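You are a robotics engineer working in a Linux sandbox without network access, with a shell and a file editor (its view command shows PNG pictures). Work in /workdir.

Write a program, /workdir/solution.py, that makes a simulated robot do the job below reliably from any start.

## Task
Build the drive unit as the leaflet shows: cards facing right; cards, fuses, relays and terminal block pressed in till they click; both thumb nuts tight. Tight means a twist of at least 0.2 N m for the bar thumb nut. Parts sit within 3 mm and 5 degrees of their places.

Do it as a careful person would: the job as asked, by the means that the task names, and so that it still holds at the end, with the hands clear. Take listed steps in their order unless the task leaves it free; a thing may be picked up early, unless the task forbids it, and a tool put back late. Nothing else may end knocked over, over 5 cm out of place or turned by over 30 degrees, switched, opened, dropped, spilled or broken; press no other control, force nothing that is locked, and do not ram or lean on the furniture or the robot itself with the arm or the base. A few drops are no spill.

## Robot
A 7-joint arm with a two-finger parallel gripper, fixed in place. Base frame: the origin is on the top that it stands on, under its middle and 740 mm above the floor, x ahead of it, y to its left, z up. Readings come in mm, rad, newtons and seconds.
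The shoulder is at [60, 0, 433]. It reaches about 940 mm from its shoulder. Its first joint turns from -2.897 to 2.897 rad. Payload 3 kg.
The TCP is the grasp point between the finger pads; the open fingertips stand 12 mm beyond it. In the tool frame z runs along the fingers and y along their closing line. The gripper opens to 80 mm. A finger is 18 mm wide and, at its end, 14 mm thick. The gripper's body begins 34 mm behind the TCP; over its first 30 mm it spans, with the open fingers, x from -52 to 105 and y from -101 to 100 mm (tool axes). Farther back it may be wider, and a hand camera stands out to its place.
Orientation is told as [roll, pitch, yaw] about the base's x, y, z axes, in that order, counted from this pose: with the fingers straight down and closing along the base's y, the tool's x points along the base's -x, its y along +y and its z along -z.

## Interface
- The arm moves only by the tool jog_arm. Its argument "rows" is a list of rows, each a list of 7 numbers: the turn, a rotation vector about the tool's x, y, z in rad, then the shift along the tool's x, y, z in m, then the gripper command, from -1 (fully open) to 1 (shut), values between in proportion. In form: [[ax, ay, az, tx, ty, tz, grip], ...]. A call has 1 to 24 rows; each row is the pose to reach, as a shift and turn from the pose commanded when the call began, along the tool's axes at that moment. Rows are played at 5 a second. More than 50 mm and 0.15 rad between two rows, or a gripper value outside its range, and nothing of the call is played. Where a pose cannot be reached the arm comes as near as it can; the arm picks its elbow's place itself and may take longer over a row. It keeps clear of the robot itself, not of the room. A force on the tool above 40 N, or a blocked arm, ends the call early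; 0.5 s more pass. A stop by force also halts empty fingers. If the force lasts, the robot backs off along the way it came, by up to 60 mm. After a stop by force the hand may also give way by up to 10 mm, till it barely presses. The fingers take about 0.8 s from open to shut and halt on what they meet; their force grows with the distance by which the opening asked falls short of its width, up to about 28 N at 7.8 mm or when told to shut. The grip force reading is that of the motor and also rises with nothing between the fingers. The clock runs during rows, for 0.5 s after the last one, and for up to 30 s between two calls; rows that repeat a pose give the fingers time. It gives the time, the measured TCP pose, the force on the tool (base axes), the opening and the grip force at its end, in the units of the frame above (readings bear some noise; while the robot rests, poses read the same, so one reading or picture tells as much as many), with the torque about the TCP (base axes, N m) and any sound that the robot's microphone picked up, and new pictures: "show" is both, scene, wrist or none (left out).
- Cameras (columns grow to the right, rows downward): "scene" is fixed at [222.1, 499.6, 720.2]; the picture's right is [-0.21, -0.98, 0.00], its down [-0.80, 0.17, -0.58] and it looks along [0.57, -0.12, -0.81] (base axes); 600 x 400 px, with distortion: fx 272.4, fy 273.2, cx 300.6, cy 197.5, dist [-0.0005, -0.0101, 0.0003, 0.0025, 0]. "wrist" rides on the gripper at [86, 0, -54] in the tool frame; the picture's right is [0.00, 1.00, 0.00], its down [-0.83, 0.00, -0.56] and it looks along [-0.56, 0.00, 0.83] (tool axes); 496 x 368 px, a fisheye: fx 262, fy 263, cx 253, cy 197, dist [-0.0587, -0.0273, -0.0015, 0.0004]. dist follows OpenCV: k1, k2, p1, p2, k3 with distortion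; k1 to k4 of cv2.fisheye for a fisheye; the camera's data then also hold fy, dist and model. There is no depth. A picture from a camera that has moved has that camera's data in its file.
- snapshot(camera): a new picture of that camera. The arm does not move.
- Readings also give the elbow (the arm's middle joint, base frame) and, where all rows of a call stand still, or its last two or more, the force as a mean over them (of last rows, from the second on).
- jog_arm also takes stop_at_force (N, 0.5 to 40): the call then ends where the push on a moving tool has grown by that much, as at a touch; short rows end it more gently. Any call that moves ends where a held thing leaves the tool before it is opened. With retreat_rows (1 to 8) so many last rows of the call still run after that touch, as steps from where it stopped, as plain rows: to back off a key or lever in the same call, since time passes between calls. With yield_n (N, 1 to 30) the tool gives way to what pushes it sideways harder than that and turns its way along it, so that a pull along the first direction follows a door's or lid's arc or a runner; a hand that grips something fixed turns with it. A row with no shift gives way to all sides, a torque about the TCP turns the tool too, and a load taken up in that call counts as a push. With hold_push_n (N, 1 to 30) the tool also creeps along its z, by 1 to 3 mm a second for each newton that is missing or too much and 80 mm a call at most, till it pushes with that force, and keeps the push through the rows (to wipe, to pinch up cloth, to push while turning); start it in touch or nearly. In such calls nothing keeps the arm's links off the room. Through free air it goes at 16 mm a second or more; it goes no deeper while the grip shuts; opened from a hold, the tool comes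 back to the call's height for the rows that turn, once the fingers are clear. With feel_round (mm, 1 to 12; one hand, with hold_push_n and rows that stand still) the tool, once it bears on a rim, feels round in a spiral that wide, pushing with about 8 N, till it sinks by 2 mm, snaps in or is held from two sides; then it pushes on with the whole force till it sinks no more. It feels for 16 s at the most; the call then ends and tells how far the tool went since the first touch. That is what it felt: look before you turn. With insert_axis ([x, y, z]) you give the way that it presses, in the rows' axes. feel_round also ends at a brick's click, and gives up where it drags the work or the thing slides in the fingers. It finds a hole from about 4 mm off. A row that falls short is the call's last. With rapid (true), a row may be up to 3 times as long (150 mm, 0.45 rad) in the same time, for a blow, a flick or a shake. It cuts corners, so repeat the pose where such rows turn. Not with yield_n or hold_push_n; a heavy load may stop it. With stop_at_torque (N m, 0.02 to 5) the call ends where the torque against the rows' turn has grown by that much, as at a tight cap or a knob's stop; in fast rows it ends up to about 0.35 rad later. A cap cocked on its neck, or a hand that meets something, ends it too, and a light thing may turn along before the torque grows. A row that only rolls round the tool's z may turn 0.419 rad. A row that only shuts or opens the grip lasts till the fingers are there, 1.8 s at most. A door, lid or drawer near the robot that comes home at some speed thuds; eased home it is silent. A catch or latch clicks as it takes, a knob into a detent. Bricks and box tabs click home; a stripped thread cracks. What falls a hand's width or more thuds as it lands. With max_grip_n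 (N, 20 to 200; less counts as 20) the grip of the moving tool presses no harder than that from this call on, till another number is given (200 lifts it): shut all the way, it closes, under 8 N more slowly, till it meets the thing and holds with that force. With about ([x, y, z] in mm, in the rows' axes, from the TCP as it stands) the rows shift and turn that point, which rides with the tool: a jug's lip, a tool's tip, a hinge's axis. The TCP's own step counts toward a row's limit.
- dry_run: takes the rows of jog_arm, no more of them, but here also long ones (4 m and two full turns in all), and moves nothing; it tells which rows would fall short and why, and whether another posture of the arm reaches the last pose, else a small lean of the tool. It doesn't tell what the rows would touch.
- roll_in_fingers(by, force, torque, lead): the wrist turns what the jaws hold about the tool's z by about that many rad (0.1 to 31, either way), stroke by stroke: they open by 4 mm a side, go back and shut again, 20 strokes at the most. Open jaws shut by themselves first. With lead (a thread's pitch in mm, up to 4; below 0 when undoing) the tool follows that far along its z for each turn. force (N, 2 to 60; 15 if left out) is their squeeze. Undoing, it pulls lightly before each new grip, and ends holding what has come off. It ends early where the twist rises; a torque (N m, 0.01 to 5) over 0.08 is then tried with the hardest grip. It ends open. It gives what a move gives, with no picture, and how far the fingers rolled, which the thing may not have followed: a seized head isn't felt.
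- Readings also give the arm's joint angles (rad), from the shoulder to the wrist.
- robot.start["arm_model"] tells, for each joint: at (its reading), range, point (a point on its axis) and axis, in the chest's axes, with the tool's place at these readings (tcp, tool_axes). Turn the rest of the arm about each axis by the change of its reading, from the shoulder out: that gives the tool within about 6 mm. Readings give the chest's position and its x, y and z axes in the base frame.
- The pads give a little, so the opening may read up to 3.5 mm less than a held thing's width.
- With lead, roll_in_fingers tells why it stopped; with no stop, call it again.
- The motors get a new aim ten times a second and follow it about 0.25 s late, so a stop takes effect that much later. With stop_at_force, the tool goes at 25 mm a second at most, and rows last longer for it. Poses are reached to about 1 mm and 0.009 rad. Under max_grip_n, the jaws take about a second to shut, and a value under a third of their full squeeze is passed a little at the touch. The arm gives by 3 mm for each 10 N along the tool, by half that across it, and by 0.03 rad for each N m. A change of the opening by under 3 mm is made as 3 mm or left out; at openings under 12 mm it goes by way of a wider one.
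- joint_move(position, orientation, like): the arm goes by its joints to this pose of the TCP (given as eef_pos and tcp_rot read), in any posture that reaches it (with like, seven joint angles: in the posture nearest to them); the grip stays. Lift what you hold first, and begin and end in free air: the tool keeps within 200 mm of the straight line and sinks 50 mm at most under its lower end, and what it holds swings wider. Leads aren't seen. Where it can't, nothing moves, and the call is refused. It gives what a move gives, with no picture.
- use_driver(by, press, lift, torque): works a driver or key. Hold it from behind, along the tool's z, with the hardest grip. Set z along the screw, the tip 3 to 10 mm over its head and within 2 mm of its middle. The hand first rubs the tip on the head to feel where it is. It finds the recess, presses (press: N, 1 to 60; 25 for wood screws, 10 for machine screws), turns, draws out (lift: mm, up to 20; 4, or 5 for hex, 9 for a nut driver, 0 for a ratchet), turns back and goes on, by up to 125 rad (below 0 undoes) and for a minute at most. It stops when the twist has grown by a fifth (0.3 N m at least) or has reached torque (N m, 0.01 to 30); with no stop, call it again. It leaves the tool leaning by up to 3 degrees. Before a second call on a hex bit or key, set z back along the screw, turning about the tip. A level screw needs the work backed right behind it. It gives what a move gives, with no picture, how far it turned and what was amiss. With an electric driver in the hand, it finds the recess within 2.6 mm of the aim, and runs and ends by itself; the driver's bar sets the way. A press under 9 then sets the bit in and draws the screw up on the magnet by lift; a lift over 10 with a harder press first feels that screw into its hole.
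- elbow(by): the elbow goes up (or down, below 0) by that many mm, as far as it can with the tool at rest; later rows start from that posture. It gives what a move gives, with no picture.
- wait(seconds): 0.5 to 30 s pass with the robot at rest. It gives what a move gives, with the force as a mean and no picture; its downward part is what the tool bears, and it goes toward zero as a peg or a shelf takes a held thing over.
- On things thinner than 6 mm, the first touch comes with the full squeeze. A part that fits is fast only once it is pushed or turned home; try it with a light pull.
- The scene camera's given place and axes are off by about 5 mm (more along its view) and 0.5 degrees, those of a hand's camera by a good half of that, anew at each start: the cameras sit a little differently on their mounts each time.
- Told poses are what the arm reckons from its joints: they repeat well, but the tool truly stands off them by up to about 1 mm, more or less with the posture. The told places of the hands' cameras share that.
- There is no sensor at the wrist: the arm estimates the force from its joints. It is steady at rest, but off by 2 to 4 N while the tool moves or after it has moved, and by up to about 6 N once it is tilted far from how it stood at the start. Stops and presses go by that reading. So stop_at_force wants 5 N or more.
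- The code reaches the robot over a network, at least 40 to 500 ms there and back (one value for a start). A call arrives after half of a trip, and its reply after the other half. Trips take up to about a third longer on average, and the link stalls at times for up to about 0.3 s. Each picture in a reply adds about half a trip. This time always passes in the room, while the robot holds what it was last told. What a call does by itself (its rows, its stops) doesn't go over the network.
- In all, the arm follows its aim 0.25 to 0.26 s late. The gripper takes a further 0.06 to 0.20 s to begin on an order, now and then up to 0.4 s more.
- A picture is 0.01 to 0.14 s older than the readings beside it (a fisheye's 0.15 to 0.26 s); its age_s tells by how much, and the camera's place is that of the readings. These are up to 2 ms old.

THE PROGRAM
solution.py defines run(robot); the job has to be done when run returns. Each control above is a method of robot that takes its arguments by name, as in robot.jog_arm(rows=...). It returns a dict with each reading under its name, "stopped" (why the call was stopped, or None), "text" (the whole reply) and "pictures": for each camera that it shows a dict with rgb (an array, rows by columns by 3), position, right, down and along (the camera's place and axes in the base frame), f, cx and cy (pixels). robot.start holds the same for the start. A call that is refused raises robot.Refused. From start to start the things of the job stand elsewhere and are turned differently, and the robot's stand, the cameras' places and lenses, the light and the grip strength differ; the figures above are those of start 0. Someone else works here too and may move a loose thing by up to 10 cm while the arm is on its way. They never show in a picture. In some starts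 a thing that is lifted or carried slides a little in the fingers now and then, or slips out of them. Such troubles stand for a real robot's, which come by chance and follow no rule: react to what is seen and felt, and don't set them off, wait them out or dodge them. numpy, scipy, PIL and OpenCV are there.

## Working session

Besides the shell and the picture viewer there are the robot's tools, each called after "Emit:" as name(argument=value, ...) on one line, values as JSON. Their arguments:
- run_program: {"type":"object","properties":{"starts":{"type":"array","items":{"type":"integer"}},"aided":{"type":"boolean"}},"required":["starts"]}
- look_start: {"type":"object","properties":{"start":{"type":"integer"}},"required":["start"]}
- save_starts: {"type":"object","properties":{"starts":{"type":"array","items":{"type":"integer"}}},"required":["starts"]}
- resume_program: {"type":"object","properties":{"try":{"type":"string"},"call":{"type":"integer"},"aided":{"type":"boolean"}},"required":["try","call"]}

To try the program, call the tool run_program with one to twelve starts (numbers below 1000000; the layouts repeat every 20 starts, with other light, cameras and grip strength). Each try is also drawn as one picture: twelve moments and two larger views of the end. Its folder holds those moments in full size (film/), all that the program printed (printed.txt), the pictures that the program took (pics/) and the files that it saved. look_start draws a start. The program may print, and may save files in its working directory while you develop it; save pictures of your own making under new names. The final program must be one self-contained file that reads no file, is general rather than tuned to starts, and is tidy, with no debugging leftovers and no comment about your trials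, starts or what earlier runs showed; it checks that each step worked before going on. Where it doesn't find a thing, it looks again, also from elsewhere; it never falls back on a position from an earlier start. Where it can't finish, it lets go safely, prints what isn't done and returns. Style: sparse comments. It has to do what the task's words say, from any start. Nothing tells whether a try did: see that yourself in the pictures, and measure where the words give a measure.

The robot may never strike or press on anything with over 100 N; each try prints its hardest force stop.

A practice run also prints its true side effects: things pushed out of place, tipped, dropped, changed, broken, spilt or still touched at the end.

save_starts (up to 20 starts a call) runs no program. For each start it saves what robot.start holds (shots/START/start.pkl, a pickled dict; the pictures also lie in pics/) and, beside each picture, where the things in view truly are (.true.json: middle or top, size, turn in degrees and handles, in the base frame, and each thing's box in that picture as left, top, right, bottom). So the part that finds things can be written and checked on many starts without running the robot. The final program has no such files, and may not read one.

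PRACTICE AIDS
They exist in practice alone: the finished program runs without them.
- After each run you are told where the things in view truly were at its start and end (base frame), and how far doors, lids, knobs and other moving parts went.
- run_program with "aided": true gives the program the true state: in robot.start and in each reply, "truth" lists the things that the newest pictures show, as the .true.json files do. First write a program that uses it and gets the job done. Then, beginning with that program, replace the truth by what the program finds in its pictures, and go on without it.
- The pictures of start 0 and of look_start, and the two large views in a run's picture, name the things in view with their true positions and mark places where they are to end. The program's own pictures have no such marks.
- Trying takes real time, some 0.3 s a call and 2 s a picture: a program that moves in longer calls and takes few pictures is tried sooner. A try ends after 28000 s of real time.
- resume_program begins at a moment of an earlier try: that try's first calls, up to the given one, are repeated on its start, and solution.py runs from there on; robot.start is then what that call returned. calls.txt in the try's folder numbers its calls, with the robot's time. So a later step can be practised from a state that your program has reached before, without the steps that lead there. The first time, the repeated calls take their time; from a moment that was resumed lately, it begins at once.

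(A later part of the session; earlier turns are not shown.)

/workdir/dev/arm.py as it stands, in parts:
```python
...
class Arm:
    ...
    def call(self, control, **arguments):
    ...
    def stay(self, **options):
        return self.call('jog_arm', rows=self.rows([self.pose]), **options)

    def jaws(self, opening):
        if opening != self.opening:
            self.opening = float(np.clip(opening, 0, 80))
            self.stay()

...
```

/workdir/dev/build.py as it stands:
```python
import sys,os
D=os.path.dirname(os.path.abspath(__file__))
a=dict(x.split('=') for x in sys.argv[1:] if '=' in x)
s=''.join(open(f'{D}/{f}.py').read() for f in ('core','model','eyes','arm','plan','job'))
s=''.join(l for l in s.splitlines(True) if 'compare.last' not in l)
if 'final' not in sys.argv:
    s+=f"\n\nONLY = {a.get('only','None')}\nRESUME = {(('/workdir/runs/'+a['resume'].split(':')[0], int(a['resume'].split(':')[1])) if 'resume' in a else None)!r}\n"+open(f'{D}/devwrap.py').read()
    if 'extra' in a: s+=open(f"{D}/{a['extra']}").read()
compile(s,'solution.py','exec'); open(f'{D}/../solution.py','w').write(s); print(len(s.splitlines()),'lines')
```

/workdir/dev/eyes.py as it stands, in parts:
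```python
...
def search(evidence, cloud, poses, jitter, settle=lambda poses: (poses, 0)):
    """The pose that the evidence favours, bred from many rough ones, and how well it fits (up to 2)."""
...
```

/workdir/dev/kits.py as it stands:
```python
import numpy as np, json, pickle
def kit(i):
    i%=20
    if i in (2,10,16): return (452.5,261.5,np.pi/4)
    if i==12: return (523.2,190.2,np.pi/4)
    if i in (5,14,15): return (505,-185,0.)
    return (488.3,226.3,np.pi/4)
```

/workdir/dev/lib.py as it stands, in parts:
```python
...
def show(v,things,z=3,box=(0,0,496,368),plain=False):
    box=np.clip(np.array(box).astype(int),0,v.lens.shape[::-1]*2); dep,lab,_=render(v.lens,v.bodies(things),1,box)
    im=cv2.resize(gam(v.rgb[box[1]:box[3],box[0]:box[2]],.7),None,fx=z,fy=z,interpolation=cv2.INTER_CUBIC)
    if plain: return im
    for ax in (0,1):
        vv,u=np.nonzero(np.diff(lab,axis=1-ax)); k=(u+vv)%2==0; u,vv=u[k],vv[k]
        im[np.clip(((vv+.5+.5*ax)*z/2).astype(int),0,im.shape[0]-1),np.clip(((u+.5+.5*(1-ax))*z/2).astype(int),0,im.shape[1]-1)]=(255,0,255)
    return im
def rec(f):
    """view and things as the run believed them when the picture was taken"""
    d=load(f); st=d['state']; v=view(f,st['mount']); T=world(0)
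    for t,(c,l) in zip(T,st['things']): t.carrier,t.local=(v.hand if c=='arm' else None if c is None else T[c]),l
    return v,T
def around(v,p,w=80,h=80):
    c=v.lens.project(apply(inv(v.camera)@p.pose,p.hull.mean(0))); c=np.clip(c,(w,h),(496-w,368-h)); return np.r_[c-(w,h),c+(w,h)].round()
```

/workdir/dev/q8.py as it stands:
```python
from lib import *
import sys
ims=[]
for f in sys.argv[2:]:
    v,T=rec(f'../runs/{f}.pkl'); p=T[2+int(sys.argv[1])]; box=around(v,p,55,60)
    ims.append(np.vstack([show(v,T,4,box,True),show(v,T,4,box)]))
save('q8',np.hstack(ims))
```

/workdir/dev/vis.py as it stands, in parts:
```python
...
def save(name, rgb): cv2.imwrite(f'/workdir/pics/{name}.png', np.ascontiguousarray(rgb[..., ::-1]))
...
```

View /workdir/runs/016_start0/film.png

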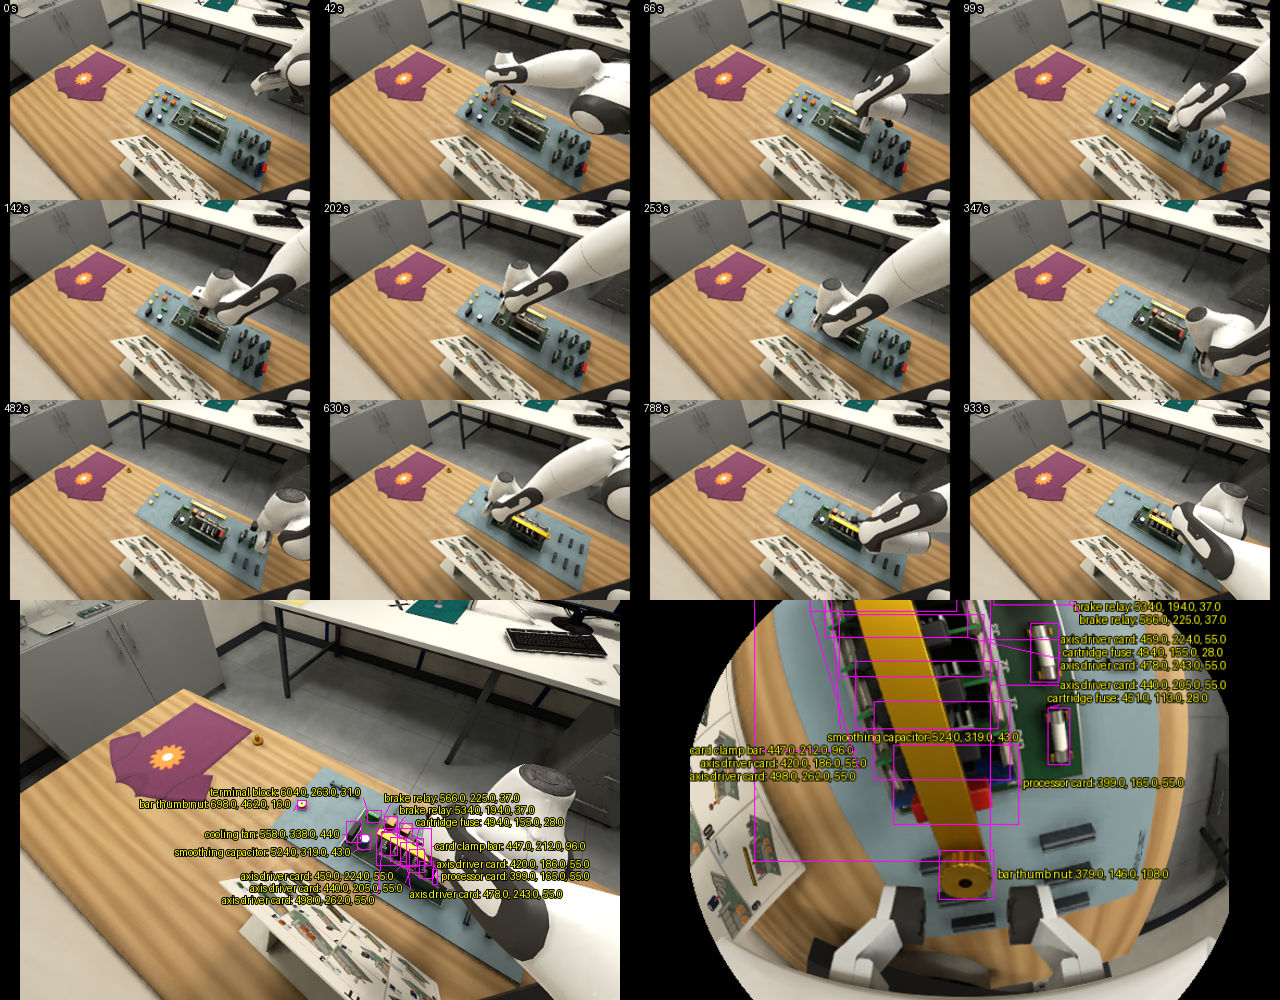

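```bash
cd /workdir/runs; cat > ../dev/trace.py <<'E'
import sys,re
for f in sys.argv[2:]:
    part=None; out={}
    for l in open(f'/workdir/runs/{f}/printed.txt'):
        m=re.match(r'=== part (\d+)',l)
        if m: part=int(m[1])
        m=re.search(r'lower \S+ seat \[([^]]*)\] F \[([^]]*)\]',l)
        if m:
            p=list(map(float,m[1].split())); F=list(map(float,m[2].split()))
            out.setdefault(part,[]).append((f'{p[2]:.0f}:{F[2]:.0f}'+('*' if 'snap' in l else ''),p[:2]))
    for k,v in out.items():
        if k in eval(sys.argv[1]): print(f[-7:],k,' '.join(x[0] for x in v[:32]),v[-1][1])
E
python ../dev/trace.py "range(16)" 016_start0 016_start2 016_start5 016_start12 | sort -k2,2n -s | cut -c1-200
cd ../dev; cat > x2.py <<'E'
def experiment(j):
    a=j.arm; a.opening=a.width
    def tell(tag):
        r=a.reply; print(tag, 'q7', r['joint angles'][6], 'yaw', round(np.degrees(r['tcp_rot'][2]),1), 'T', r['ft_torque'], 'ff', r['finger_force'], [(t['centre'], t['yaw']) for t in r['truth'] if 'nut' in t['name'] and t['centre'][2]>50], r['stopped'])
    def roll(x, **k):
        n=int(abs(x)/.3)+1; a.call('jog_arm', rows=[[0,0,x*(i+1)/n,0,0,0,1-a.opening/40] for i in range(n)], **k)
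    a.stay(); tell('start')
    roll(-3.3); tell('back')
    a.jaws(0); tell('shut')
    for k in range(3): roll(.8, stop_at_torque=.15); tell('free')
    a.jaws(34); roll(-2.4); a.jaws(0); tell('shut')
    roll(.6); tell('free')
    for k in range(16): roll(.08); tell('step')
    a.jaws(34); tell('open')
E
python build.py resume=016_start5:522 extra=x2.py
```

```text
_start0 0 6:2 5:1 3:4 3:8 2:12 -1:10* -1:12 -1:15 -1:7 [0.1, -0.6]
_start2 0 6:1 5:2 4:5 3:8 1:9 -0:10* -0:15 -0:5 [0.5, -0.3]
_start5 0 6:0 5:3 5:11 5:13 4:17 -1:10* -1:14 -1:1 [-0.3, -0.6]
start12 0 5:2 4:4 4:8 3:11 1:11 0:11* -0:15 -0:5 [0.2, -0.6]
_start0 1 5:-0 4:1 3:5 3:9 2:10 -0:9* -1:12 -1:4 [0.2, -0.1]
_start2 1 6:2 4:5 3:6 3:10 1:9 -1:12* -1:15 -1:4 [0.4, -0.2]
_start5 1 6:0 4:-0 3:4 2:7 2:10 -0:8* -0:13 -0:5 [0.9, -0.6]
start12 1 6:2 5:5 5:9 5:12 4:16 4:17 2:16 0:16 0:21 0:24 0:29 -0:32 -0:34 -0:10 5:-0 4:0 2:3 1:5 1:9 1:15 0:17 -2:17 -2:22 -2:25 -2:30 -2:33 -2:9 5:2 3:2 2:3 0:5 -1:6 [0.1, 0.4]
_start0 2 8:-0 7:2 7:5 6:8 5:10 4:13 1:10* 1:13 1:5 [-0.3, 0.2]
_start2 2 9:2 7:5 6:8 5:10 5:12 4:15 1:11* 1:13 1:17 1:7 [0.1, 0.1]
_start5 2 8:1 7:3 6:6 6:10 5:13 4:16 1:12* 1:5 [0.2, -0.2]
_start0 3 8:1 7:2 6:6 5:10 4:11 4:13 3:15 0:12* 0:4 [0.1, 0.4]
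_start2 3 8:1 6:4 6:7 5:11 4:12 4:14 1:11* 0:13 0:3 [0.1, 0.4]
_start5 3 8:10* 7:14 7:18 7:22 7:28 7:20 [0.3, -0.1]
_start0 4 10:1 8:1 7:8 6:6 2:1 2:5 2:6 2:11 0:14* 0:4 [-0.0, -0.1]
_start2 4 10:2 8:2 6:1 4:2 2:2 2:5 2:10 2:14 1:17 0:22* 0:8 [0.3, -0.3]
_start5 4 10:2 8:0 6:1 4:2 2:1 2:5 1:8 1:12 1:18* 0:3 [-0.2, -0.1]
_start0 5 15:-1 13:-0 11:-0 9:-1 6:-0 4:-1 2:-1 1:2 1:7 1:8 1:4 [0.8, -0.2]
_start2 5 15:2 13:2 11:2 8:2 5:2 3:2 1:2 1:5 1:9 0:13 1:9 [0.4, 0.0]
_start5 5 15:-3 13:0 11:1 9:-0 6:-0 4:0 2:0 1:1 1:5 1:10 1:2 [0.4, -0.1]
_start0 6 17:-0 15:0 13:-1 11:1 7:1 5:1 3:-0 1:0 0:3 0:8 0:12 0:5 [0.7, -0.2]
_start2 6 16:2 14:4 13:3 11:2 8:2 4:2 3:2 0:1 0:4 0:9 -0:13 -0:8 [0.6, 0.5]
_start5 6 17:-0 16:0 13:-0 9:0 6:0 4:-1 2:-1 -0:0 -0:5 -0:9 -0:4 [0.3, 0.2]
_start0 7 45:3 43:3 40:3 38:4 33:4 26:7 18:8 13:9 8:8 6:10 6:12 4:14 2:13 2:12* 0:14 0:4 [0.2, 0.2]
_start2 7 44:0 42:1 41:2 39:2 33:5 26:5 19:5 13:6 10:10 9:12 8:14 6:14 5:14 3:12* 3:19 3:2 [-0.1, -0.3]
_start5 7 44:1 42:3 40:2 34:4 27:6 21:5 14:6 9:6 6:8 5:8 4:11 2:10 1:10* -0:13 -0:17 -0:4 [0.6, -0.0]
_start0 8 44:1 42:0 41:2 39:2 33:3 26:7 20:8 13:7 8:8 6:9 5:12 4:13 2:12 1:11* 0:14 0:4 [0.3, -0.7]
_start2 8 44:1 43:1 40:1 34:1 28:6 21:5 14:6 10:6 7:8 5:10 4:12 3:14 1:13 0:13* -0:18 -0:2 [0.4, 0.3]
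_start5 8 44:-0 43:-0 41:-2 39:-0 32:-1 26:6 19:6 13:6 9:7 6:7 5:9 4:9 3:12 1:10 -1:11* -1:16 -1:3 [0.4, 0.2]
_start0 9 44:1 42:-1 41:-1 39:-0 31:1 24:-0 18:0 14:4 8:6 6:7 5:9 4:12 3:10 1:10* 1:11 1:17 1:5 [0.3, 0.1]
_start2 9 44:-0 42:-0 41:0 39:-0 31:-0 25:-0 19:4 18:24 18:26 17:28 10:14 9:14 8:14 8:21 6:15 4:17 2:15* 2:4 [-0.3, 0.5]
_start5 9 44:3 42:1 40:1 33:1 26:-1 20:-1 14:3 10:5 7:6 5:7 4:10 2:10 1:10* -0:10 -0:14 -0:6 [0.3, -0.0]
_start0 10 45:3 43:2 40:2 33:2 28:7 21:5 15:6 9:5 7:7 6:10 6:14 4:14 2:12 0:13* 0:18 0:6 [0.0, 0.2]
_start2 10 44:1 42:1 40:0 34:2 29:6 21:6 14:5 11:10 10:11 8:14 8:16 8:18 6:19 4:18 1:14* 1:4 [0.1, -0.2]
_start5 10 44:0 43:-0 40:-1 34:1 28:6 21:6 14:6 10:5 7:5 6:8 4:12 4:15 2:13 0:14* 0:4 [0.3, -0.1]
_start0 11 45:0 43:0 41:1 39:1 33:1 26:7 20:6 13:6 9:6 7:7 5:10 4:12 3:14 1:11* 0:12 0:4 [0.5, 0.2]
_start2 11 45:1 43:2 41:1 39:2 32:4 26:7 20:7 13:8 9:7 7:10 6:12 4:14 4:15 2:13 1:14* 1:5 [0.1, -0.2]
_start5 11 45:1 43:1 41:2 39:2 33:0 27:5 19:5 13:7 9:7 8:8 7:9 6:9 5:12 4:14 3:15 1:12 -0:13* -0:5 [0.4, 0.2]
_start0 12 44:-1 42:-0 41:-0 39:1 32:2 26:6 19:6 13:6 8:6 6:7 5:8 4:11 3:11 2:12 0:12* -0:4 [0.6, 0.2]
_start2 12 44:-0 42:0 40:0 34:0 28:5 22:6 14:6 9:6 8:11 7:13 7:15 6:18 4:18 2:16 0:16* 0:2 [0.4, 0.1]
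_start5 12 44:0 42:0 40:-1 39:1 32:3 26:6 19:5 13:6 8:7 7:9 6:9 5:13 4:13 3:14 3:18 0:14* 0:6 [0.5, -0.1]
_start0 13 20:-0 18:-1 16:-1 14:-1 9:-2 6:-1 4:-1 2:-1 0:3 0:5 0:11 0:2 [-0.0, -0.0]
_start2 13 20:0 18:0 16:1 11:0 7:0 5:0 3:0 1:0 0:4 0:9 0:14 0:5 [0.6, -0.4]
_start5 13 20:0 18:-0 16:0 14:0 10:-1 6:1 4:2 2:1 1:2 1:6 1:12 1:6 [0.2, -0.1]
_start0 14 -88:-0 -89:-0 -91:-0 -93:1 -93:6 -93:10 -93:4 12:1 10:-0 9:6 6:-1 6:6 6:15 6:4 [-0.7, 0.3]
_start2 14 -88:-0 -89:-0 -91:0 -92:2 -92:8 -92:4 13:1 11:1 9:1 6:5 6:5 6:14 6:2 [-0.3, 0.2]
_start5 14 -88:1 -90:0 -92:-0 -93:1 -93:6 -93:10 -93:5 12:-1 10:-0 9:2 8:4 5:3 5:9 5:2 [1.3, 0.4]
_start2 15 -88:-0 -90:-0 -92:-0 -93:-0 -93:4 -93:8 -93:7 -87:-1 -89:-1 -91:-1 -91:4 -91:8 -91:3 [137.8, 0.4]
1215 lines
```

Emit:
resume_program(try="016_start5", call=522, aided=true)

```text
start 5: the program ran to its end; ended at 877 s after 27 calls; force stops 0; side effects: none; picture: runs/017_start5/film.png
truly, at the start (base frame, mm): smoothing capacitor middle [710.0, -97.0, 32.0], turned 0.0 degrees; cooling fan middle [785.0, -97.0, 33.0], turned 0.0 degrees; card clamp bar middle [505.0, -309.0, 20.0], turned 0.0 degrees; cartridge fuse middle [705.0, -292.0, 21.0], turned 0.0 degrees; cartridge fuse middle [770.0, -292.0, 21.0], turned 0.0 degrees; brake relay middle [700.0, -232.0, 26.0], turned 0.0 degrees; brake relay middle [760.0, -232.0, 26.0], turned 0.0 degrees; terminal block middle [720.0, -167.0, 20.0], turned 0.0 degrees; processor card middle [191.0, -127.0, 44.0], turned 0.0 degrees; axis driver card middle [246.0, -127.0, 44.0], turned 0.0 degrees; axis driver card middle [298.0, -127.0, 44.0], turned 0.0 degrees; axis driver card middle [194.0, -242.0, 44.0], turned 0.0 degrees; axis driver card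 middle [246.0, -242.0, 44.0], turned 0.0 degrees; axis driver card middle [298.0, -242.0, 44.0], turned 0.0 degrees; bar thumb nut middle [820.0, -232.0, 16.0], turned 0.0 degrees; bar thumb nut middle [820.0, -167.0, 16.0], turned 0.0 degrees
truly, at the end (base frame, mm): smoothing capacitor middle [597.0, -145.0, 43.0], turned 0.0 degrees; cooling fan middle [635.0, -155.0, 44.0], turned -1.0 degrees; card clamp bar middle [468.0, -167.0, 96.0], turned 0.0 degrees; cartridge fuse middle [400.0, -241.0, 28.0], turned 0.0 degrees; cartridge fuse middle [460.0, -241.0, 29.0], turned 0.0 degrees; brake relay middle [517.0, -241.0, 37.0], turned 0.0 degrees; brake relay middle [561.0, -241.0, 37.0], turned 0.0 degrees; terminal block middle [615.0, -241.0, 31.0], turned 0.0 degrees; processor card middle [400.0, -167.0, 55.0], turned 0.0 degrees; axis driver card middle [430.0, -167.0, 55.0], turned 0.0 degrees; axis driver card middle [484.0, -167.0, 55.0], turned 0.0 degrees; axis driver card middle [457.0, -167.0, 55.0], turned 0.0 degrees; axis driver card middle [511.0, -167.0, 55.0], turned 0.0 degrees; axis driver card middle [538.0, -167.0, 56.0], turned 0.0 degrees; bar thumb nut middle [372.0, -167.0, 108.0], turned -26.0 degrees; bar thumb nut middle [820.0, -167.0, 16.0], turned 0.0 degrees
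.1, 0.04] ff 39.8 [([372.0, -167.0, 108.0], 4.0)] None
537 865s  1 seat [   1.1   -0.8   -0.7   -5.4    1.  -845.5] F [ 0.8 -0.6  0.3] w 24.7 
step q7 -0.019 yaw -48.3 T [0.12, 0.01, 0.0] ff 40.1 [([372.0, -167.0, 108.0], 0.0)] None
538 866s  1 seat [   1.1   -1.    -0.7   -7.6    2.  -925.6] F [-3.  -4.3  2. ] w 24.7 
step q7 0.04 yaw -52.9 T [0.4, -0.13, 0.03] ff 39.7 [([372.0, -167.0, 108.0], -5.0)] None
539 867s  1 seat [    1.1    -1.     -0.7    -6.      1.2 -1002.5] F [-1.3 -3.2  2.4] w 24.7 
step q7 0.091 yaw -57.3 T [0.18, -0.03, 0.01] ff 39.7 [([372.0, -167.0, 108.0], -9.0)] None
540 868s  1 seat [    1.     -1.1    -0.7    -4.5     0.2 -1079.5] F [-1.8 -2.9  0.7] w 24.7 
step q7 0.143 yaw -61.7 T [0.18, -0.15, 0.05] ff 39.7 [([372.0, -167.0, 108.0], -14.0)] None
541 869s  1 seat [    1.     -1.2    -0.7    -4.     -0.4 -1156.5] F [-2.1 -2.9 -0.1] w 24.7 
step q7 0.195 yaw -66.1 T [0.25, 0.0, 0.21] ff 39.5 [([372.0, -167.0, 108.0], -18.0)] None
542 870s  1 seat [    1.     -1.3    -0.8    -1.4     0.1 -1234.5] F [-1.  -4.4  0.2] w 24.7 
step q7 0.251 yaw -70.6 T [0.38, 0.09, 0.16] ff 40.0 [([372.0, -167.0, 108.0], -23.0)] None
543 871s  1 seat [    0.8    -1.1    -0.8     0.7    -0.5 -1313.5] F [-1.3 -3.6  1.1] w 24.7 
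step q7 0.304 yaw -75.1 T [0.28, 0.02, 0.35] ff 39.9 [([372.0, -167.0, 108.0], -26.0)] None
544 872s  1 seat [    0.6    -0.9    -0.8    -3.6     1.2 -1395.5] F [ 2.1 -0.6  0.4] w 24.8 
step q7 0.375 yaw -79.8 T [0.21, 0.18, 0.36] ff 40.3 [([372.0, -167.0, 108.0], -26.0)] None
545 873s  1 seat [    0.7    -1.6    -0.8    -0.1     2.1 -1479.5] F [-1.2 -4.4 -0.3] w 25.0 
step q7 0.429 yaw -84.6 T [0.13, 0.11, 0.26] ff 40.3 [([372.0, -167.0, 108.0], -26.0)] None
546 874s  1 seat [    0.6    -1.2    -0.8     2.8    -1.3 -1562.5] F [ 1.2 -1.6  0.9] w 25.0 
step q7 0.487 yaw -89.4 T [0.26, 0.02, 0.18] ff 40.4 [([372.0, -167.0, 108.0], -26.0)] None
547 875s  1 seat [    0.5    -1.2    -0.9     4.3     3.  -1642.5] F [-1.4 -3.4  3.3] w 24.8 
step q7 0.548 yaw -94.0 T [0.2, 0.2, 0.1] ff 40.2 [([372.0, -167.0, 108.0], -26.0)] None
548 876s  1 seat [    0.4    -1.1    -0.9     1.      2.9 -1723.5] F [-0.6  0.2  1.9] w 24.7 
step q7 0.618 yaw -98.6 T [0.22, 0.28, -0.03] ff 39.8 [([372.0, -167.0, 108.0], -26.0)] None
549 877s  1 seat [    0.4    -1.2    -1.      0.7    -0.3 -1725.5] F [ 1.  -0.7 -0.5] w 34.6 
open q7 0.618 yaw -98.7 T [0.17, 0.09, -0.1] ff 0.0 [([372.0, -167.0, 108.0], -26.0)] None
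Stopped: experiment over.
END real 46s cpu 1s
```

```bash
cd /workdir/runs; grep -E "^(start|back|shut|free|step|open) " 017_start5/printed.txt | cut -c1-150 | head -16; sed -n '/=== part 3 /,/=== part 4/p' 016_start5/printed.txt | cut -c1-170
```

```text
start q7 1.81 yaw 179.8 T [0.29, -0.1, 0.12] ff 0.1 [([372.0, -167.0, 109.0], -165.0)] None
back q7 -0.702 yaw 9.6 T [0.12, 0.0, -0.05] ff 0.1 [([372.0, -167.0, 109.0], -165.0)] None
shut q7 -0.693 yaw 8.8 T [0.26, -0.03, -0.1] ff 39.9 [([372.0, -167.0, 109.0], -165.0)] None
free q7 -0.164 yaw -37.0 T [0.46, -0.13, -0.11] ff 39.8 [([372.0, -167.0, 108.0], 149.0)] None
free q7 0.408 yaw -83.0 T [0.25, 0.25, -0.01] ff 39.8 [([372.0, -167.0, 108.0], 104.0)] None
free q7 1.026 yaw -129.0 T [0.16, 0.15, -0.08] ff 40.1 [([372.0, -167.0, 108.0], 58.0)] None
shut q7 -0.684 yaw 8.9 T [0.34, -0.24, -0.13] ff 40.3 [([372.0, -167.0, 108.0], 58.0)] None
free q7 -0.29 yaw -25.7 T [0.07, -0.04, -0.09] ff 40.1 [([372.0, -167.0, 108.0], 23.0)] None
step q7 -0.236 yaw -30.2 T [0.45, -0.1, -0.06] ff 40.6 [([372.0, -167.0, 108.0], 18.0)] None
step q7 -0.183 yaw -34.6 T [0.52, -0.22, -0.07] ff 40.4 [([372.0, -167.0, 108.0], 14.0)] None
step q7 -0.126 yaw -39.4 T [0.53, -0.34, 0.08] ff 39.7 [([372.0, -167.0, 108.0], 9.0)] None
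step q7 -0.075 yaw -43.7 T [0.46, 0.1, 0.04] ff 39.8 [([372.0, -167.0, 108.0], 4.0)] None
step q7 -0.019 yaw -48.3 T [0.12, 0.01, 0.0] ff 40.1 [([372.0, -167.0, 108.0], 0.0)] None
step q7 0.04 yaw -52.9 T [0.4, -0.13, 0.03] ff 39.7 [([372.0, -167.0, 108.0], -5.0)] None
step q7 0.091 yaw -57.3 T [0.18, -0.03, 0.01] ff 39.7 [([372.0, -167.0, 108.0], -9.0)] None
step q7 0.143 yaw -61.7 T [0.18, -0.15, 0.05] ff 39.7 [([372.0, -167.0, 108.0], -14.0)] None
=== part 3 relay call 96 real 164s cpu 15s
97 157s fetch.choose_grasp 1 tcp [  1.4 -20.1 189.8] F [-0.  -1.1  0.7] w 32.0 
98 dry every row is in reach 0.5s
   grasp (array([90.,  0.,  0.]), array([-0., -0., 36.]), 22)
99 161s pick.go 16 tcp [253.3 -48.5 103.5] F [ 1.2 -1.  -1.1] w 32.0 q [-0.5  1.1  0.3  1.3 -0.3  0.8 -1.7] 
100 162s look.look 1 tcp [253.4 -48.7 104. ] F [ 1.2 -0.6 -0.9] w 32.0 
   fit relay [ 0.1 -0.2 -0.   1.7  0.3  1.3] 0.1s
   like relay [ 0.8  35.33]
101 164s fetch.pick 4 tcp [255.6 -47.3  66.6] F [ 1.5 -1.3 -0.6] w 32.0 
102 165s look.look 1 tcp [255.7 -47.5  66.9] F [ 1.4 -1.3 -0.5] w 32.0 
   fit relay [-0.1  0.8 -0.1  3.3 -0.  -0. ] 0.1s
   like relay [ 1.23 35.46]
103 167s fetch.pick 3 tcp [254.2 -48.8  44. ] F [ 0.4 -0.7  1.3] w 32.0 
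104 168s fetch.pick 1 tcp [255. -48.  44.] F [ 0.6 -1.4  2. ] w 32.0 
105 169s fetch.pick 1 tcp [254.9 -48.1  43.8] F [ 1.  -1.6  2.4] w 21.2 
106 171s fetch.pick 3 seat [198.7   8.5   9.9   1.2  -5.2  -2.5] F [2.3 0.1 1. ] w 21.2 
107 174s align.go 12 seat [-0.1 -1.  35.2 -1.8  2.8 -0.5] F [-0.4  0.2 -1.3] w 20.9 q [-0.7  0.7  0.2  2.1 -0.4  0.4 -1.7] 
108 175s insert.align 2 seat [-0.2  0.5 19.4  5.2 -3.2  0.5] F [ 0.5 -0.1  0.8] w 20.9 
109 176s look.look 1 seat [-0.1  0.6 19.2  5.2 -3.2  0.5] F [ 0.4 -0.2  0.7] w 20.9 
   fit chassis [-0.1 -0.3  0.1 -2.1 -2.1 -2.4] relay [-0.4 -0.9  0.5 -7.1  1.   1.2] 0.7s
110 178s insert.align 1 seat [ 0.3 -0.1 12.6  0.1 -0.1  4.1] F [-1.9  0.   8.1] w 20.9 
111 179s insert.align 1 seat [ 0.3 -0.4 11.4  2.1  3.8 -4.9] F [-3.1  0.4 11.4] w 20.9 
112 180s insert.align 1 seat [ 0.3 -0.3 11.4  0.1 -0.2 -3.9] F [-1.6 -1.4 10.5] w 20.9 
113 181s insert.align 1 seat [ 0.4 -0.3 11.1  0.1 -0.2 -3.9] F [-2.3 -1.1 12.6] w 20.9 
114 182s insert.align 1 seat [ 0.2 -0.4 10.9 -1.9  1.9  2.1] F [-2.3 -0.8 12.4] w 20.7 
115 182s look.look 1 seat [ 0.3 -0.4 10.9 -1.9  1.9  2.1] F [-1.9 -1.  12.3] w 20.7 
   fit chassis [-0.  -0.   0.  -0.  -0.2  0.8] relay [ -0.5  -0.8   0.7 -10.   -0.8   1.4] 0.6s
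116 184s insert.align 1 seat [ 0.3 -0.4 11.  -4.7  0.3  1.5] F [-2.1 -1.  12.4] w 20.7 
117 185s insert.align 1 seat [ 0.3 -0.3 10.8 -4.7  0.3  3.5] F [-3.3 -0.7 14.4] w 20.7 
118 186s insert.lower 1 seat [ 0.2 -0.1  7.7 -4.7 -1.7  3.5] F [-2.5  0.4  9.8] w 20.7 heard: snap
119 187s insert.lower 1 seat [ 0.3 -0.1  7.2 -4.7 -1.7  3.5] F [-4.2  1.2 14. ] w 20.7 
120 188s insert.lower 1 seat [ 0.3 -0.1  7.2  2.3 -1.7 -1.5] F [-4.2  0.7 17.9] w 20.7 
121 189s insert.lower 1 seat [ 0.4 -0.1  7.2 -0.7 -2.7 -1.5] F [-6.2  2.1 22.3] w 20.7 
122 190s insert.lower 1 seat [ 0.3 -0.1  7.1 -0.7 -0.7 -1.5] F [-7.9  3.1 27.6] w 20.9 
123 190s insert.lower 1 seat [ 0.3 -0.1  7.1 -0.7 -0.7 -1.5] F [-4.9  1.5 19.5] w 20.9 
124 192s insert.let_go 1 seat [ 0.3 -0.2  7.3 -2.7 -2.7 -1.5] F [ 0.5  0.1 -1.5] w 27.7 
125 194s insert.let_go 3 tcp [ 54.8 -55.   77.1] F [ 0.6 -1.  -0.8] w 27.7 
126 195s look.look 1 tcp [ 54.9 -55.1  77. ] F [ 0.7 -0.9 -0.8] w 27.7 
   fit relay [ 0.5 -0.   1.1 32.8 -4.1 -4. ] 0.2s
   like relay [ 1.27 33.76]
127 199s withdraw.go 16 tcp [  0.8 -19.9 191. ] F [ 0.6 -0.8 -0.7] w 27.7 q [-0.4  0.3  0.   2.4  0.   0.4 -0.4] 
=== part 4 terminal block call 127 real 210s cpu 18s
```

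```bash
cd /workdir/dev; export OMP_NUM_THREADS=1 OPENBLAS_NUM_THREADS=1; sed -i 's/around(v,p,55,60)/around(v,p,75,80)/; s/show(v,T,4,box,True),show(v,T,4,box)/show(v,T,3,box,True),show(v,T,3,box)/' q8.py; ls ../runs/016_start5/v0{07,08,09,10,11,12}*; python q8.py 3 016_start5/v0080 016_start5/v0109 016_start5/v0115 016_start5/v0126
```

```text
../runs/016_start5/v0071.pkl
../runs/016_start5/v0073.pkl
../runs/016_start5/v0079.pkl
../runs/016_start5/v0081.pkl
../runs/016_start5/v0095.pkl
../runs/016_start5/v0100.pkl
../runs/016_start5/v0102.pkl
../runs/016_start5/v0109.pkl
../runs/016_start5/v0115.pkl
../runs/016_start5/v0126.pklTraceback (most recent call last):
  File "/workdir/dev/q8.py", line 5, in <module>
    v,T=rec(f'../runs/{f}.pkl'); p=T[2+int(sys.argv[1])]; box=around(v,p,75,80)
        ~~~^^^^^^^^^^^^^^^^^^^^
  File "/workdir/dev/lib.py", line 26, in rec
    d=load(f); st=d['state']; v=view(f,st['mount']); T=world(0)
  File "/workdir/dev/vis.py", line 31, in load
    def load(f): return pickle.load(open(f, 'rb'))
                                    ~~~~^^^^^^^^^
FileNotFoundError: [Errno 2] No such file or directory: '../runs/016_start5/v0080.pkl'
```

View /workdir/pics/q8.png

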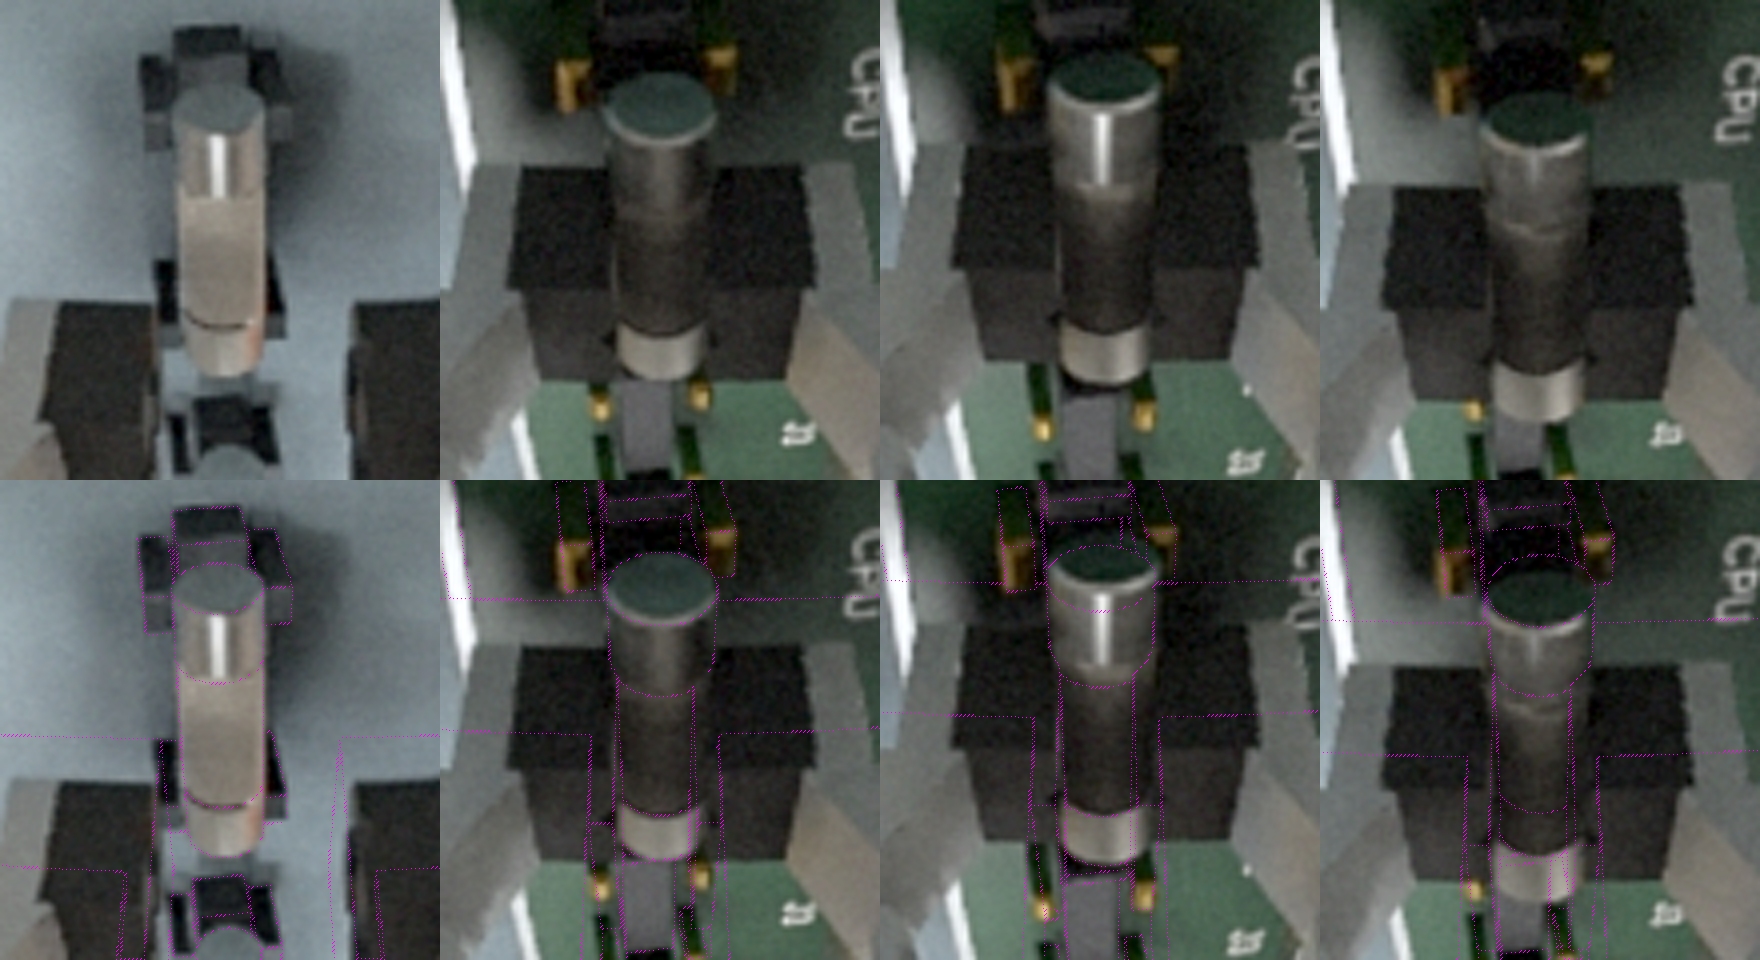

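```bash
cd /workdir/dev; export OMP_NUM_THREADS=1 OPENBLAS_NUM_THREADS=1; cat > q8.py <<'E'
from lib import *
import sys
ims=[]; w,h,z=map(int,sys.argv[1].split(','))
for f in sys.argv[2:]:
    f,k=f.split(':'); v,T=rec(f'../runs/{f}.pkl'); p=T[2+int(k)]; box=around(v,p,w,h)
    ims.append(np.vstack([show(v,T,z,box,True),show(v,T,z,box)]))
save('q8',np.hstack(ims))
E
python q8.py 60,70,3 016_start5/v0081:2 016_start5/v0109:3 016_start5/v0126:3
```

```text
(no output)
```

View /workdir/pics/q8.png

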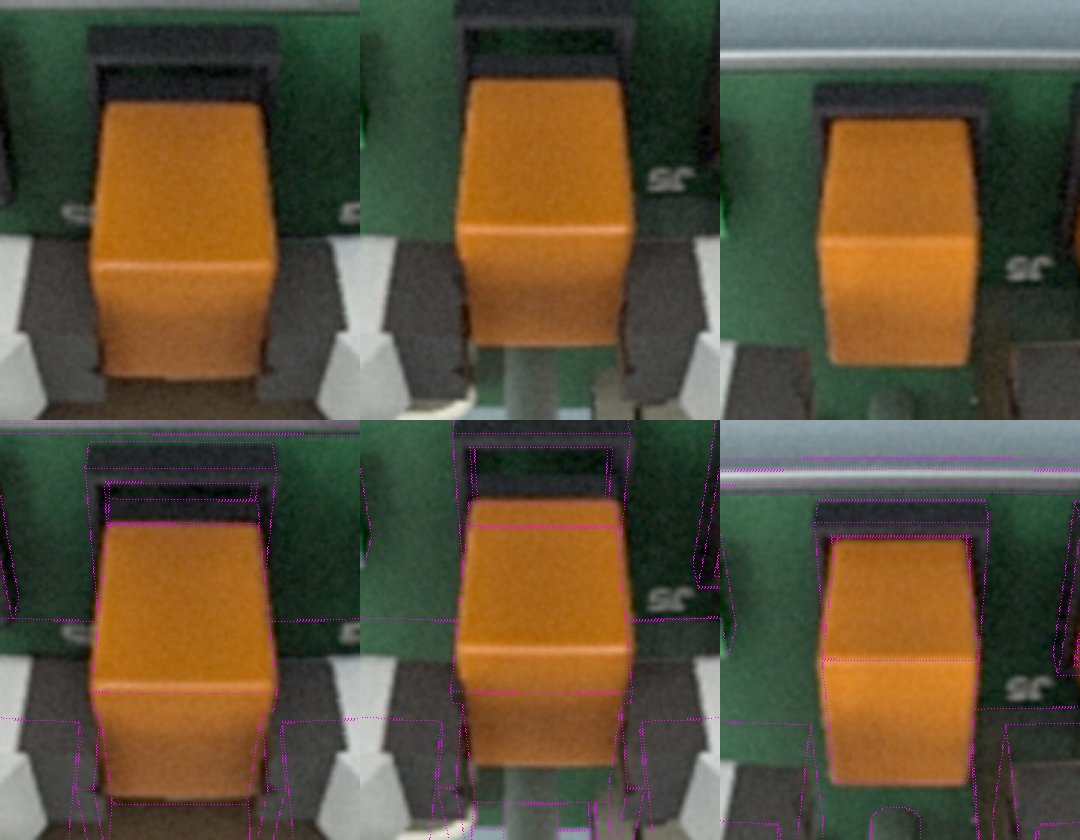

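```bash
cd /workdir/runs; sed -n '/=== part 14 /,/screw/p' 016_start2/printed.txt | grep -v lower | cut -c1-210 | head -48; echo; grep -B14 "it has moved" 016_start2/printed.txt | cut -c1-200; for s in 0 2 5; do grep -B3 DOUBT 016_start$s/printed.txt | grep -v "DOUBT\|--" | cut -c1-70 | paste - - - ; done
```

```text
=== part 14 thumb nut call 488 real 695s cpu 44s
   grasp None
489 664s fetch.choose_grasp 1 tcp [ -0.4 -20.3 190.1] F [-1.   0.1  1.2] w 35.6 
490 dry every row is in reach 0.2s
   grasp (array([90.,  0.,  0.]), array([-0. , -0. , 18.5]), 26)
491 dry every row is in reach 0.4s
   grasp (array([-120.,    0.,   22.]), array([-1.4, -2.4, 18. ]), 26)
492 670s pick.go 23 tcp [312.8 -49.9  86.3] F [-0.4  0.4  1.4] w 35.6 q [ 0.6  1.3 -0.1  0.9  0.6  0.9  1.5] 
493 671s look.look 1 tcp [312.9 -49.7  86.6] F [-0.4  0.4  1.5] w 35.6 
   fit thumb nut [ 0.1 -1.1 -0.   0.2 -0.1  0. ] 0.1s
   like thumb nut [ 1.71 97.82]
494 673s fetch.pick 4 tcp [312.1 -49.6  47.8] F [-1.1 -0.3  1. ] w 35.6 
495 674s look.look 1 tcp [312.2 -49.4  48.1] F [-1.2 -0.4  1. ] w 35.6 
   fit thumb nut [-0.2  0.  -0.   0.4  0.   0. ] 0.1s
   like thumb nut [ 1.73 94.44]
496 676s fetch.pick 3 tcp [312.4 -49.4  26.3] F [0.1 0.1 2.4] w 35.6 
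497 677s fetch.pick 1 tcp [312.4 -49.3  26.1] F [ 0.2 -0.1  2.3] w 25.4 
498 679s fetch.pick 3 seat [446.6 -65.5 -72.3   2.3   0.7   9.3] F [-0.1 -1.3  0.9] w 25.4 
499 682s align.go 11 seat [327.   83.1 -59.6  -0.1  -5.5   0.7] F [-1.   0.  -0.7] w 25.2 q [0.7 0.9 0.1 1.7 0.8 0.4 1.3] 
500 683s set_down.align 2 seat [327.1  82.1 -75.7  -0.2   4.3   1.1] F [-0.4  0.3  0.7] w 25.2 
501 684s look.look 1 seat [326.8  82.2 -76.   -0.2   4.3   3.1] F [-0.8 -0.2  0.6] w 25.2 
   fit kit board [ 0.7 -1.   0.5 -2.7  0.6 -0.6] thumb nut [-0.4  0.1 -0.2  2.8 -2.  -0. ] 0.7s
502 686s set_down.align 1 seat [326.9  83.4 -84.6   5.   -4.8  -3.6] F [ 0.1 -0.3 -0.1] w 25.2 
503 687s look.look 1 seat [326.7  82.6 -84.8   5.   -4.8  -5.6] F [ 0.4 -0.1  0. ] w 25.2 
   fit kit board [ 0.3  0.2  0.4 -1.3  1.2 -0.7] thumb nut [-0.2  0.1 -0.4  5.  -2.3 -0. ] 0.7s
510 695s set_down.let_go 1 seat [326.7  82.6 -93.2   2.5  -2.7   0.1] F [0.4 0.7 1. ] w 32.2 
511 696s set_down.let_go 3 tcp [192.6  98.6  50.6] F [ 0.1 -0.   1.2] w 32.2 
512 698s fetch.choose_grasp 1 tcp [192.6  98.7  50.4] F [ 0.1 -0.   1.3] w 36.1 
513 dry would fall short: row 11, 12, 13, 14, 15, 16, 17, 18, 19, 20, 21, 22, 23, 24 (row 11: joint 7 at its end (1 is at the shoulder); short by 0.0 mm and 2.147 rad; another posture of the arm reaches the l 1
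514 dry would fall short: row 12, 13, 14, 15, 16, 17, 18, 19, 20, 21, 22, 23, 24 (row 12: joint 7 at its end (1 is at the shoulder); short by 20.0 mm and 2.199 rad; another posture of the arm reaches the last 1
515 dry would fall short: row 11, 12, 13, 14, 15, 16, 17, 18, 19, 20, 21, 22, 23, 24 (row 11: joint 7 at its end (1 is at the shoulder); short by 0.0 mm and 2.147 rad; another posture of the arm reaches the l 1
516 dry would fall short: row 12, 13, 14, 15, 16, 17, 18, 19, 20, 21, 22, 23, 24 (row 12: joint 7 at its end (1 is at the shoulder); short by 20.0 mm and 2.199 rad; another posture of the arm reaches the last 1
517 dry would fall short: row 11, 12, 13, 14, 15, 16, 17, 18, 19, 20, 21, 22, 23, 24 (row 11: joint 7 at its end (1 is at the shoulder); short by 0.0 mm and 2.147 rad; another posture of the arm reaches the l 1
518 dry would fall short: row 12, 13, 14, 15, 16, 17, 18, 19, 20, 21, 22, 23, 24 (row 12: joint 7 at its end (1 is at the shoulder); short by 19.0 mm and 2.182 rad; another posture of the arm reaches the last 1
   grasp None
thumb nut: no grasp was found
519 700s install.recover 1 tcp [192.6  98.7  50.4] F [ 0.1 -0.   1.2] w 36.1 
520 701s install.recover 1 tcp [192.6  98.7  50.4] F [-0.  -0.1  1.2] w 42.2 
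521 703s install.recover 4 tcp [192.4  98.5  80.7] F [-0.9  0.5  0.9] w 42.2 
522 704s fetch.choose_grasp 1 tcp [192.4  98.2  80.7] F [-0.9  0.6  0.7] w 36.1 
523 dry would fall short: row 11, 12, 13, 14, 15, 16, 17, 18, 19, 20, 21, 22, 23, 24 (row 11: joint 7 at its end (1 is at the shoulder); short by 0.0 mm and 2.147 rad; another posture of the arm reaches the l 1
524 dry every row is in reach 0.2s
   grasp (array([60.,  0.,  0.]), array([-0. , -0. , 18.5]), 26)
525 710s pick.go 24 tcp [193.3  99.   86.2] F [-0.6 -0.1  1.6] w 36.1 q [ 0.6  0.9  0.1  1.7 -0.1  0.5 -0.3] 
526 712s pick.go 8 tcp [193.5 101.   87.1] F [-1.3  0.8  0.9] w 36.1 q [ 0.6  0.9  0.2  1.7 -0.3  0.6 -0.8] 
527 713s look.look 1 tcp [193.5 101.   87. ] F [-1.3  0.7  1. ] w 36.1 
   fit thumb nut [ 0.5  0.7 -0.  -0.4  0.4  0. ] 0.1s
   like thumb nut [ 1.44 89.27]

632 1092s set_down.lower 1 seat [137.8   0.4 -91.3  -7.1  -1.    1.6] F [ 0.3 -0.8  3.1] w 25.4 
633 1093s set_down.let_go 1 seat [137.3   0.2 -93.1  -5.6  -1.8   0.6] F [-0.3 -1.3  0.1] w 32.2 
634 1095s set_down.let_go 3 tcp [198.5  16.6  48.5] F [-1.1 -1.1 -0.9] w 32.2 
635 1096s fetch.choose_grasp 1 tcp [198.5  16.6  48.5] F [-1.1 -1.3 -0.9] w 36.3 
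636 dry every row is in reach 0.2s
   grasp (array([-0.,  0.,  0.]), array([-0. ,  0. , 18.5]), 26)
637 1100s pick.go 11 tcp [194.9  19.7  86.8] F [ 0.2 -0.2  1.8] w 36.3 q [ 0.7  0.9 -0.1  1.7  0.1  0.6 -0.1] 
638 1100s look.look 1 tcp [195.   19.6  86.8] F [ 0.3 -0.2  1.8] w 36.3 
   fit thumb nut [ 1.6 -0.7 -0.1 -0.   1.1  0. ] 0.1s
   like thumb nut [-0.13 88.31]
639 1103s hunt.go 9 tcp [134.8  20.1 231. ] F [-0.9  0.5  0.7] w 36.3 q [ 0.7  0.4 -0.1  2.   0.   0.7 -0.1] 
640 1104s look.look 1 tcp [134.9  20.2 230.7] F [-0.9  0.4  0.7] w 36.3 
   fit thumb nut [-1.5 -1.8 -0.   0.  -0.   0. ] 0.2s
   like thumb nut [0.6  3.98]
thumb nut: it has moved
156 219s look.look 1 tcp [109.9 -56.8  66.1] F [ 0.2 -0.8 -0.2] w 20.2	   fit terminal block [-2.  -0.4  1.6  5.2 39.1 -1.3] 0.2s	   like terminal block [-0.16 79.54]
364 472s look.look 1 tcp [-22.8  16.9 116.4] F [-1.8  1.1  1.8] w 46.2	   fit axis card [-0.4  0.5 -1.5  8.1 25.7  7.7] 0.4s	   like axis card [-0.01 38.51]
335 469s look.look 1 tcp [-46.   17.7 123.3] F [-1.  -0.7  0.2] w 46.1	   fit axis card [-0.2  0.1 -0.8  6.9 11.1  5.4] 0.4s	   like axis card [-0.03 34.28]
374 519s look.look 1 tcp [-22.3  18.7 117.7] F [-0.9 -0.5 -0.4] w 46.4	   fit axis card [ 0.  -0.1 -0.2 -0.6  9.   2.8] 0.4s	   like axis card [-0.11 39.21]
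297 422s look.look 1 tcp [-74.8  17.7 116.5] F [-0.4  0.   0.8] w 46.1	   fit axis card [ 0.3  0.  -1.8 -4.4  6.   3. ] 0.2s	   like axis card [-0.28 36.21]
366 513s look.look 1 tcp [-23.5  17.6 116.9] F [0.7 0.1 0.9] w 46.1 	   fit axis card [-2.   0.5 -1.1 -0.2 50.5  3.5] 0.2s	   like axis card [-0.07 38.57]
```

```bash
cd /workdir/dev; export OMP_NUM_THREADS=1 OPENBLAS_NUM_THREADS=1; python q8.py 60,70,3 016_start2/v0638:15 016_start0/v0156:4 016_start0/v0364:10 016_start5/v0366:10
```

```text
(no output)
```

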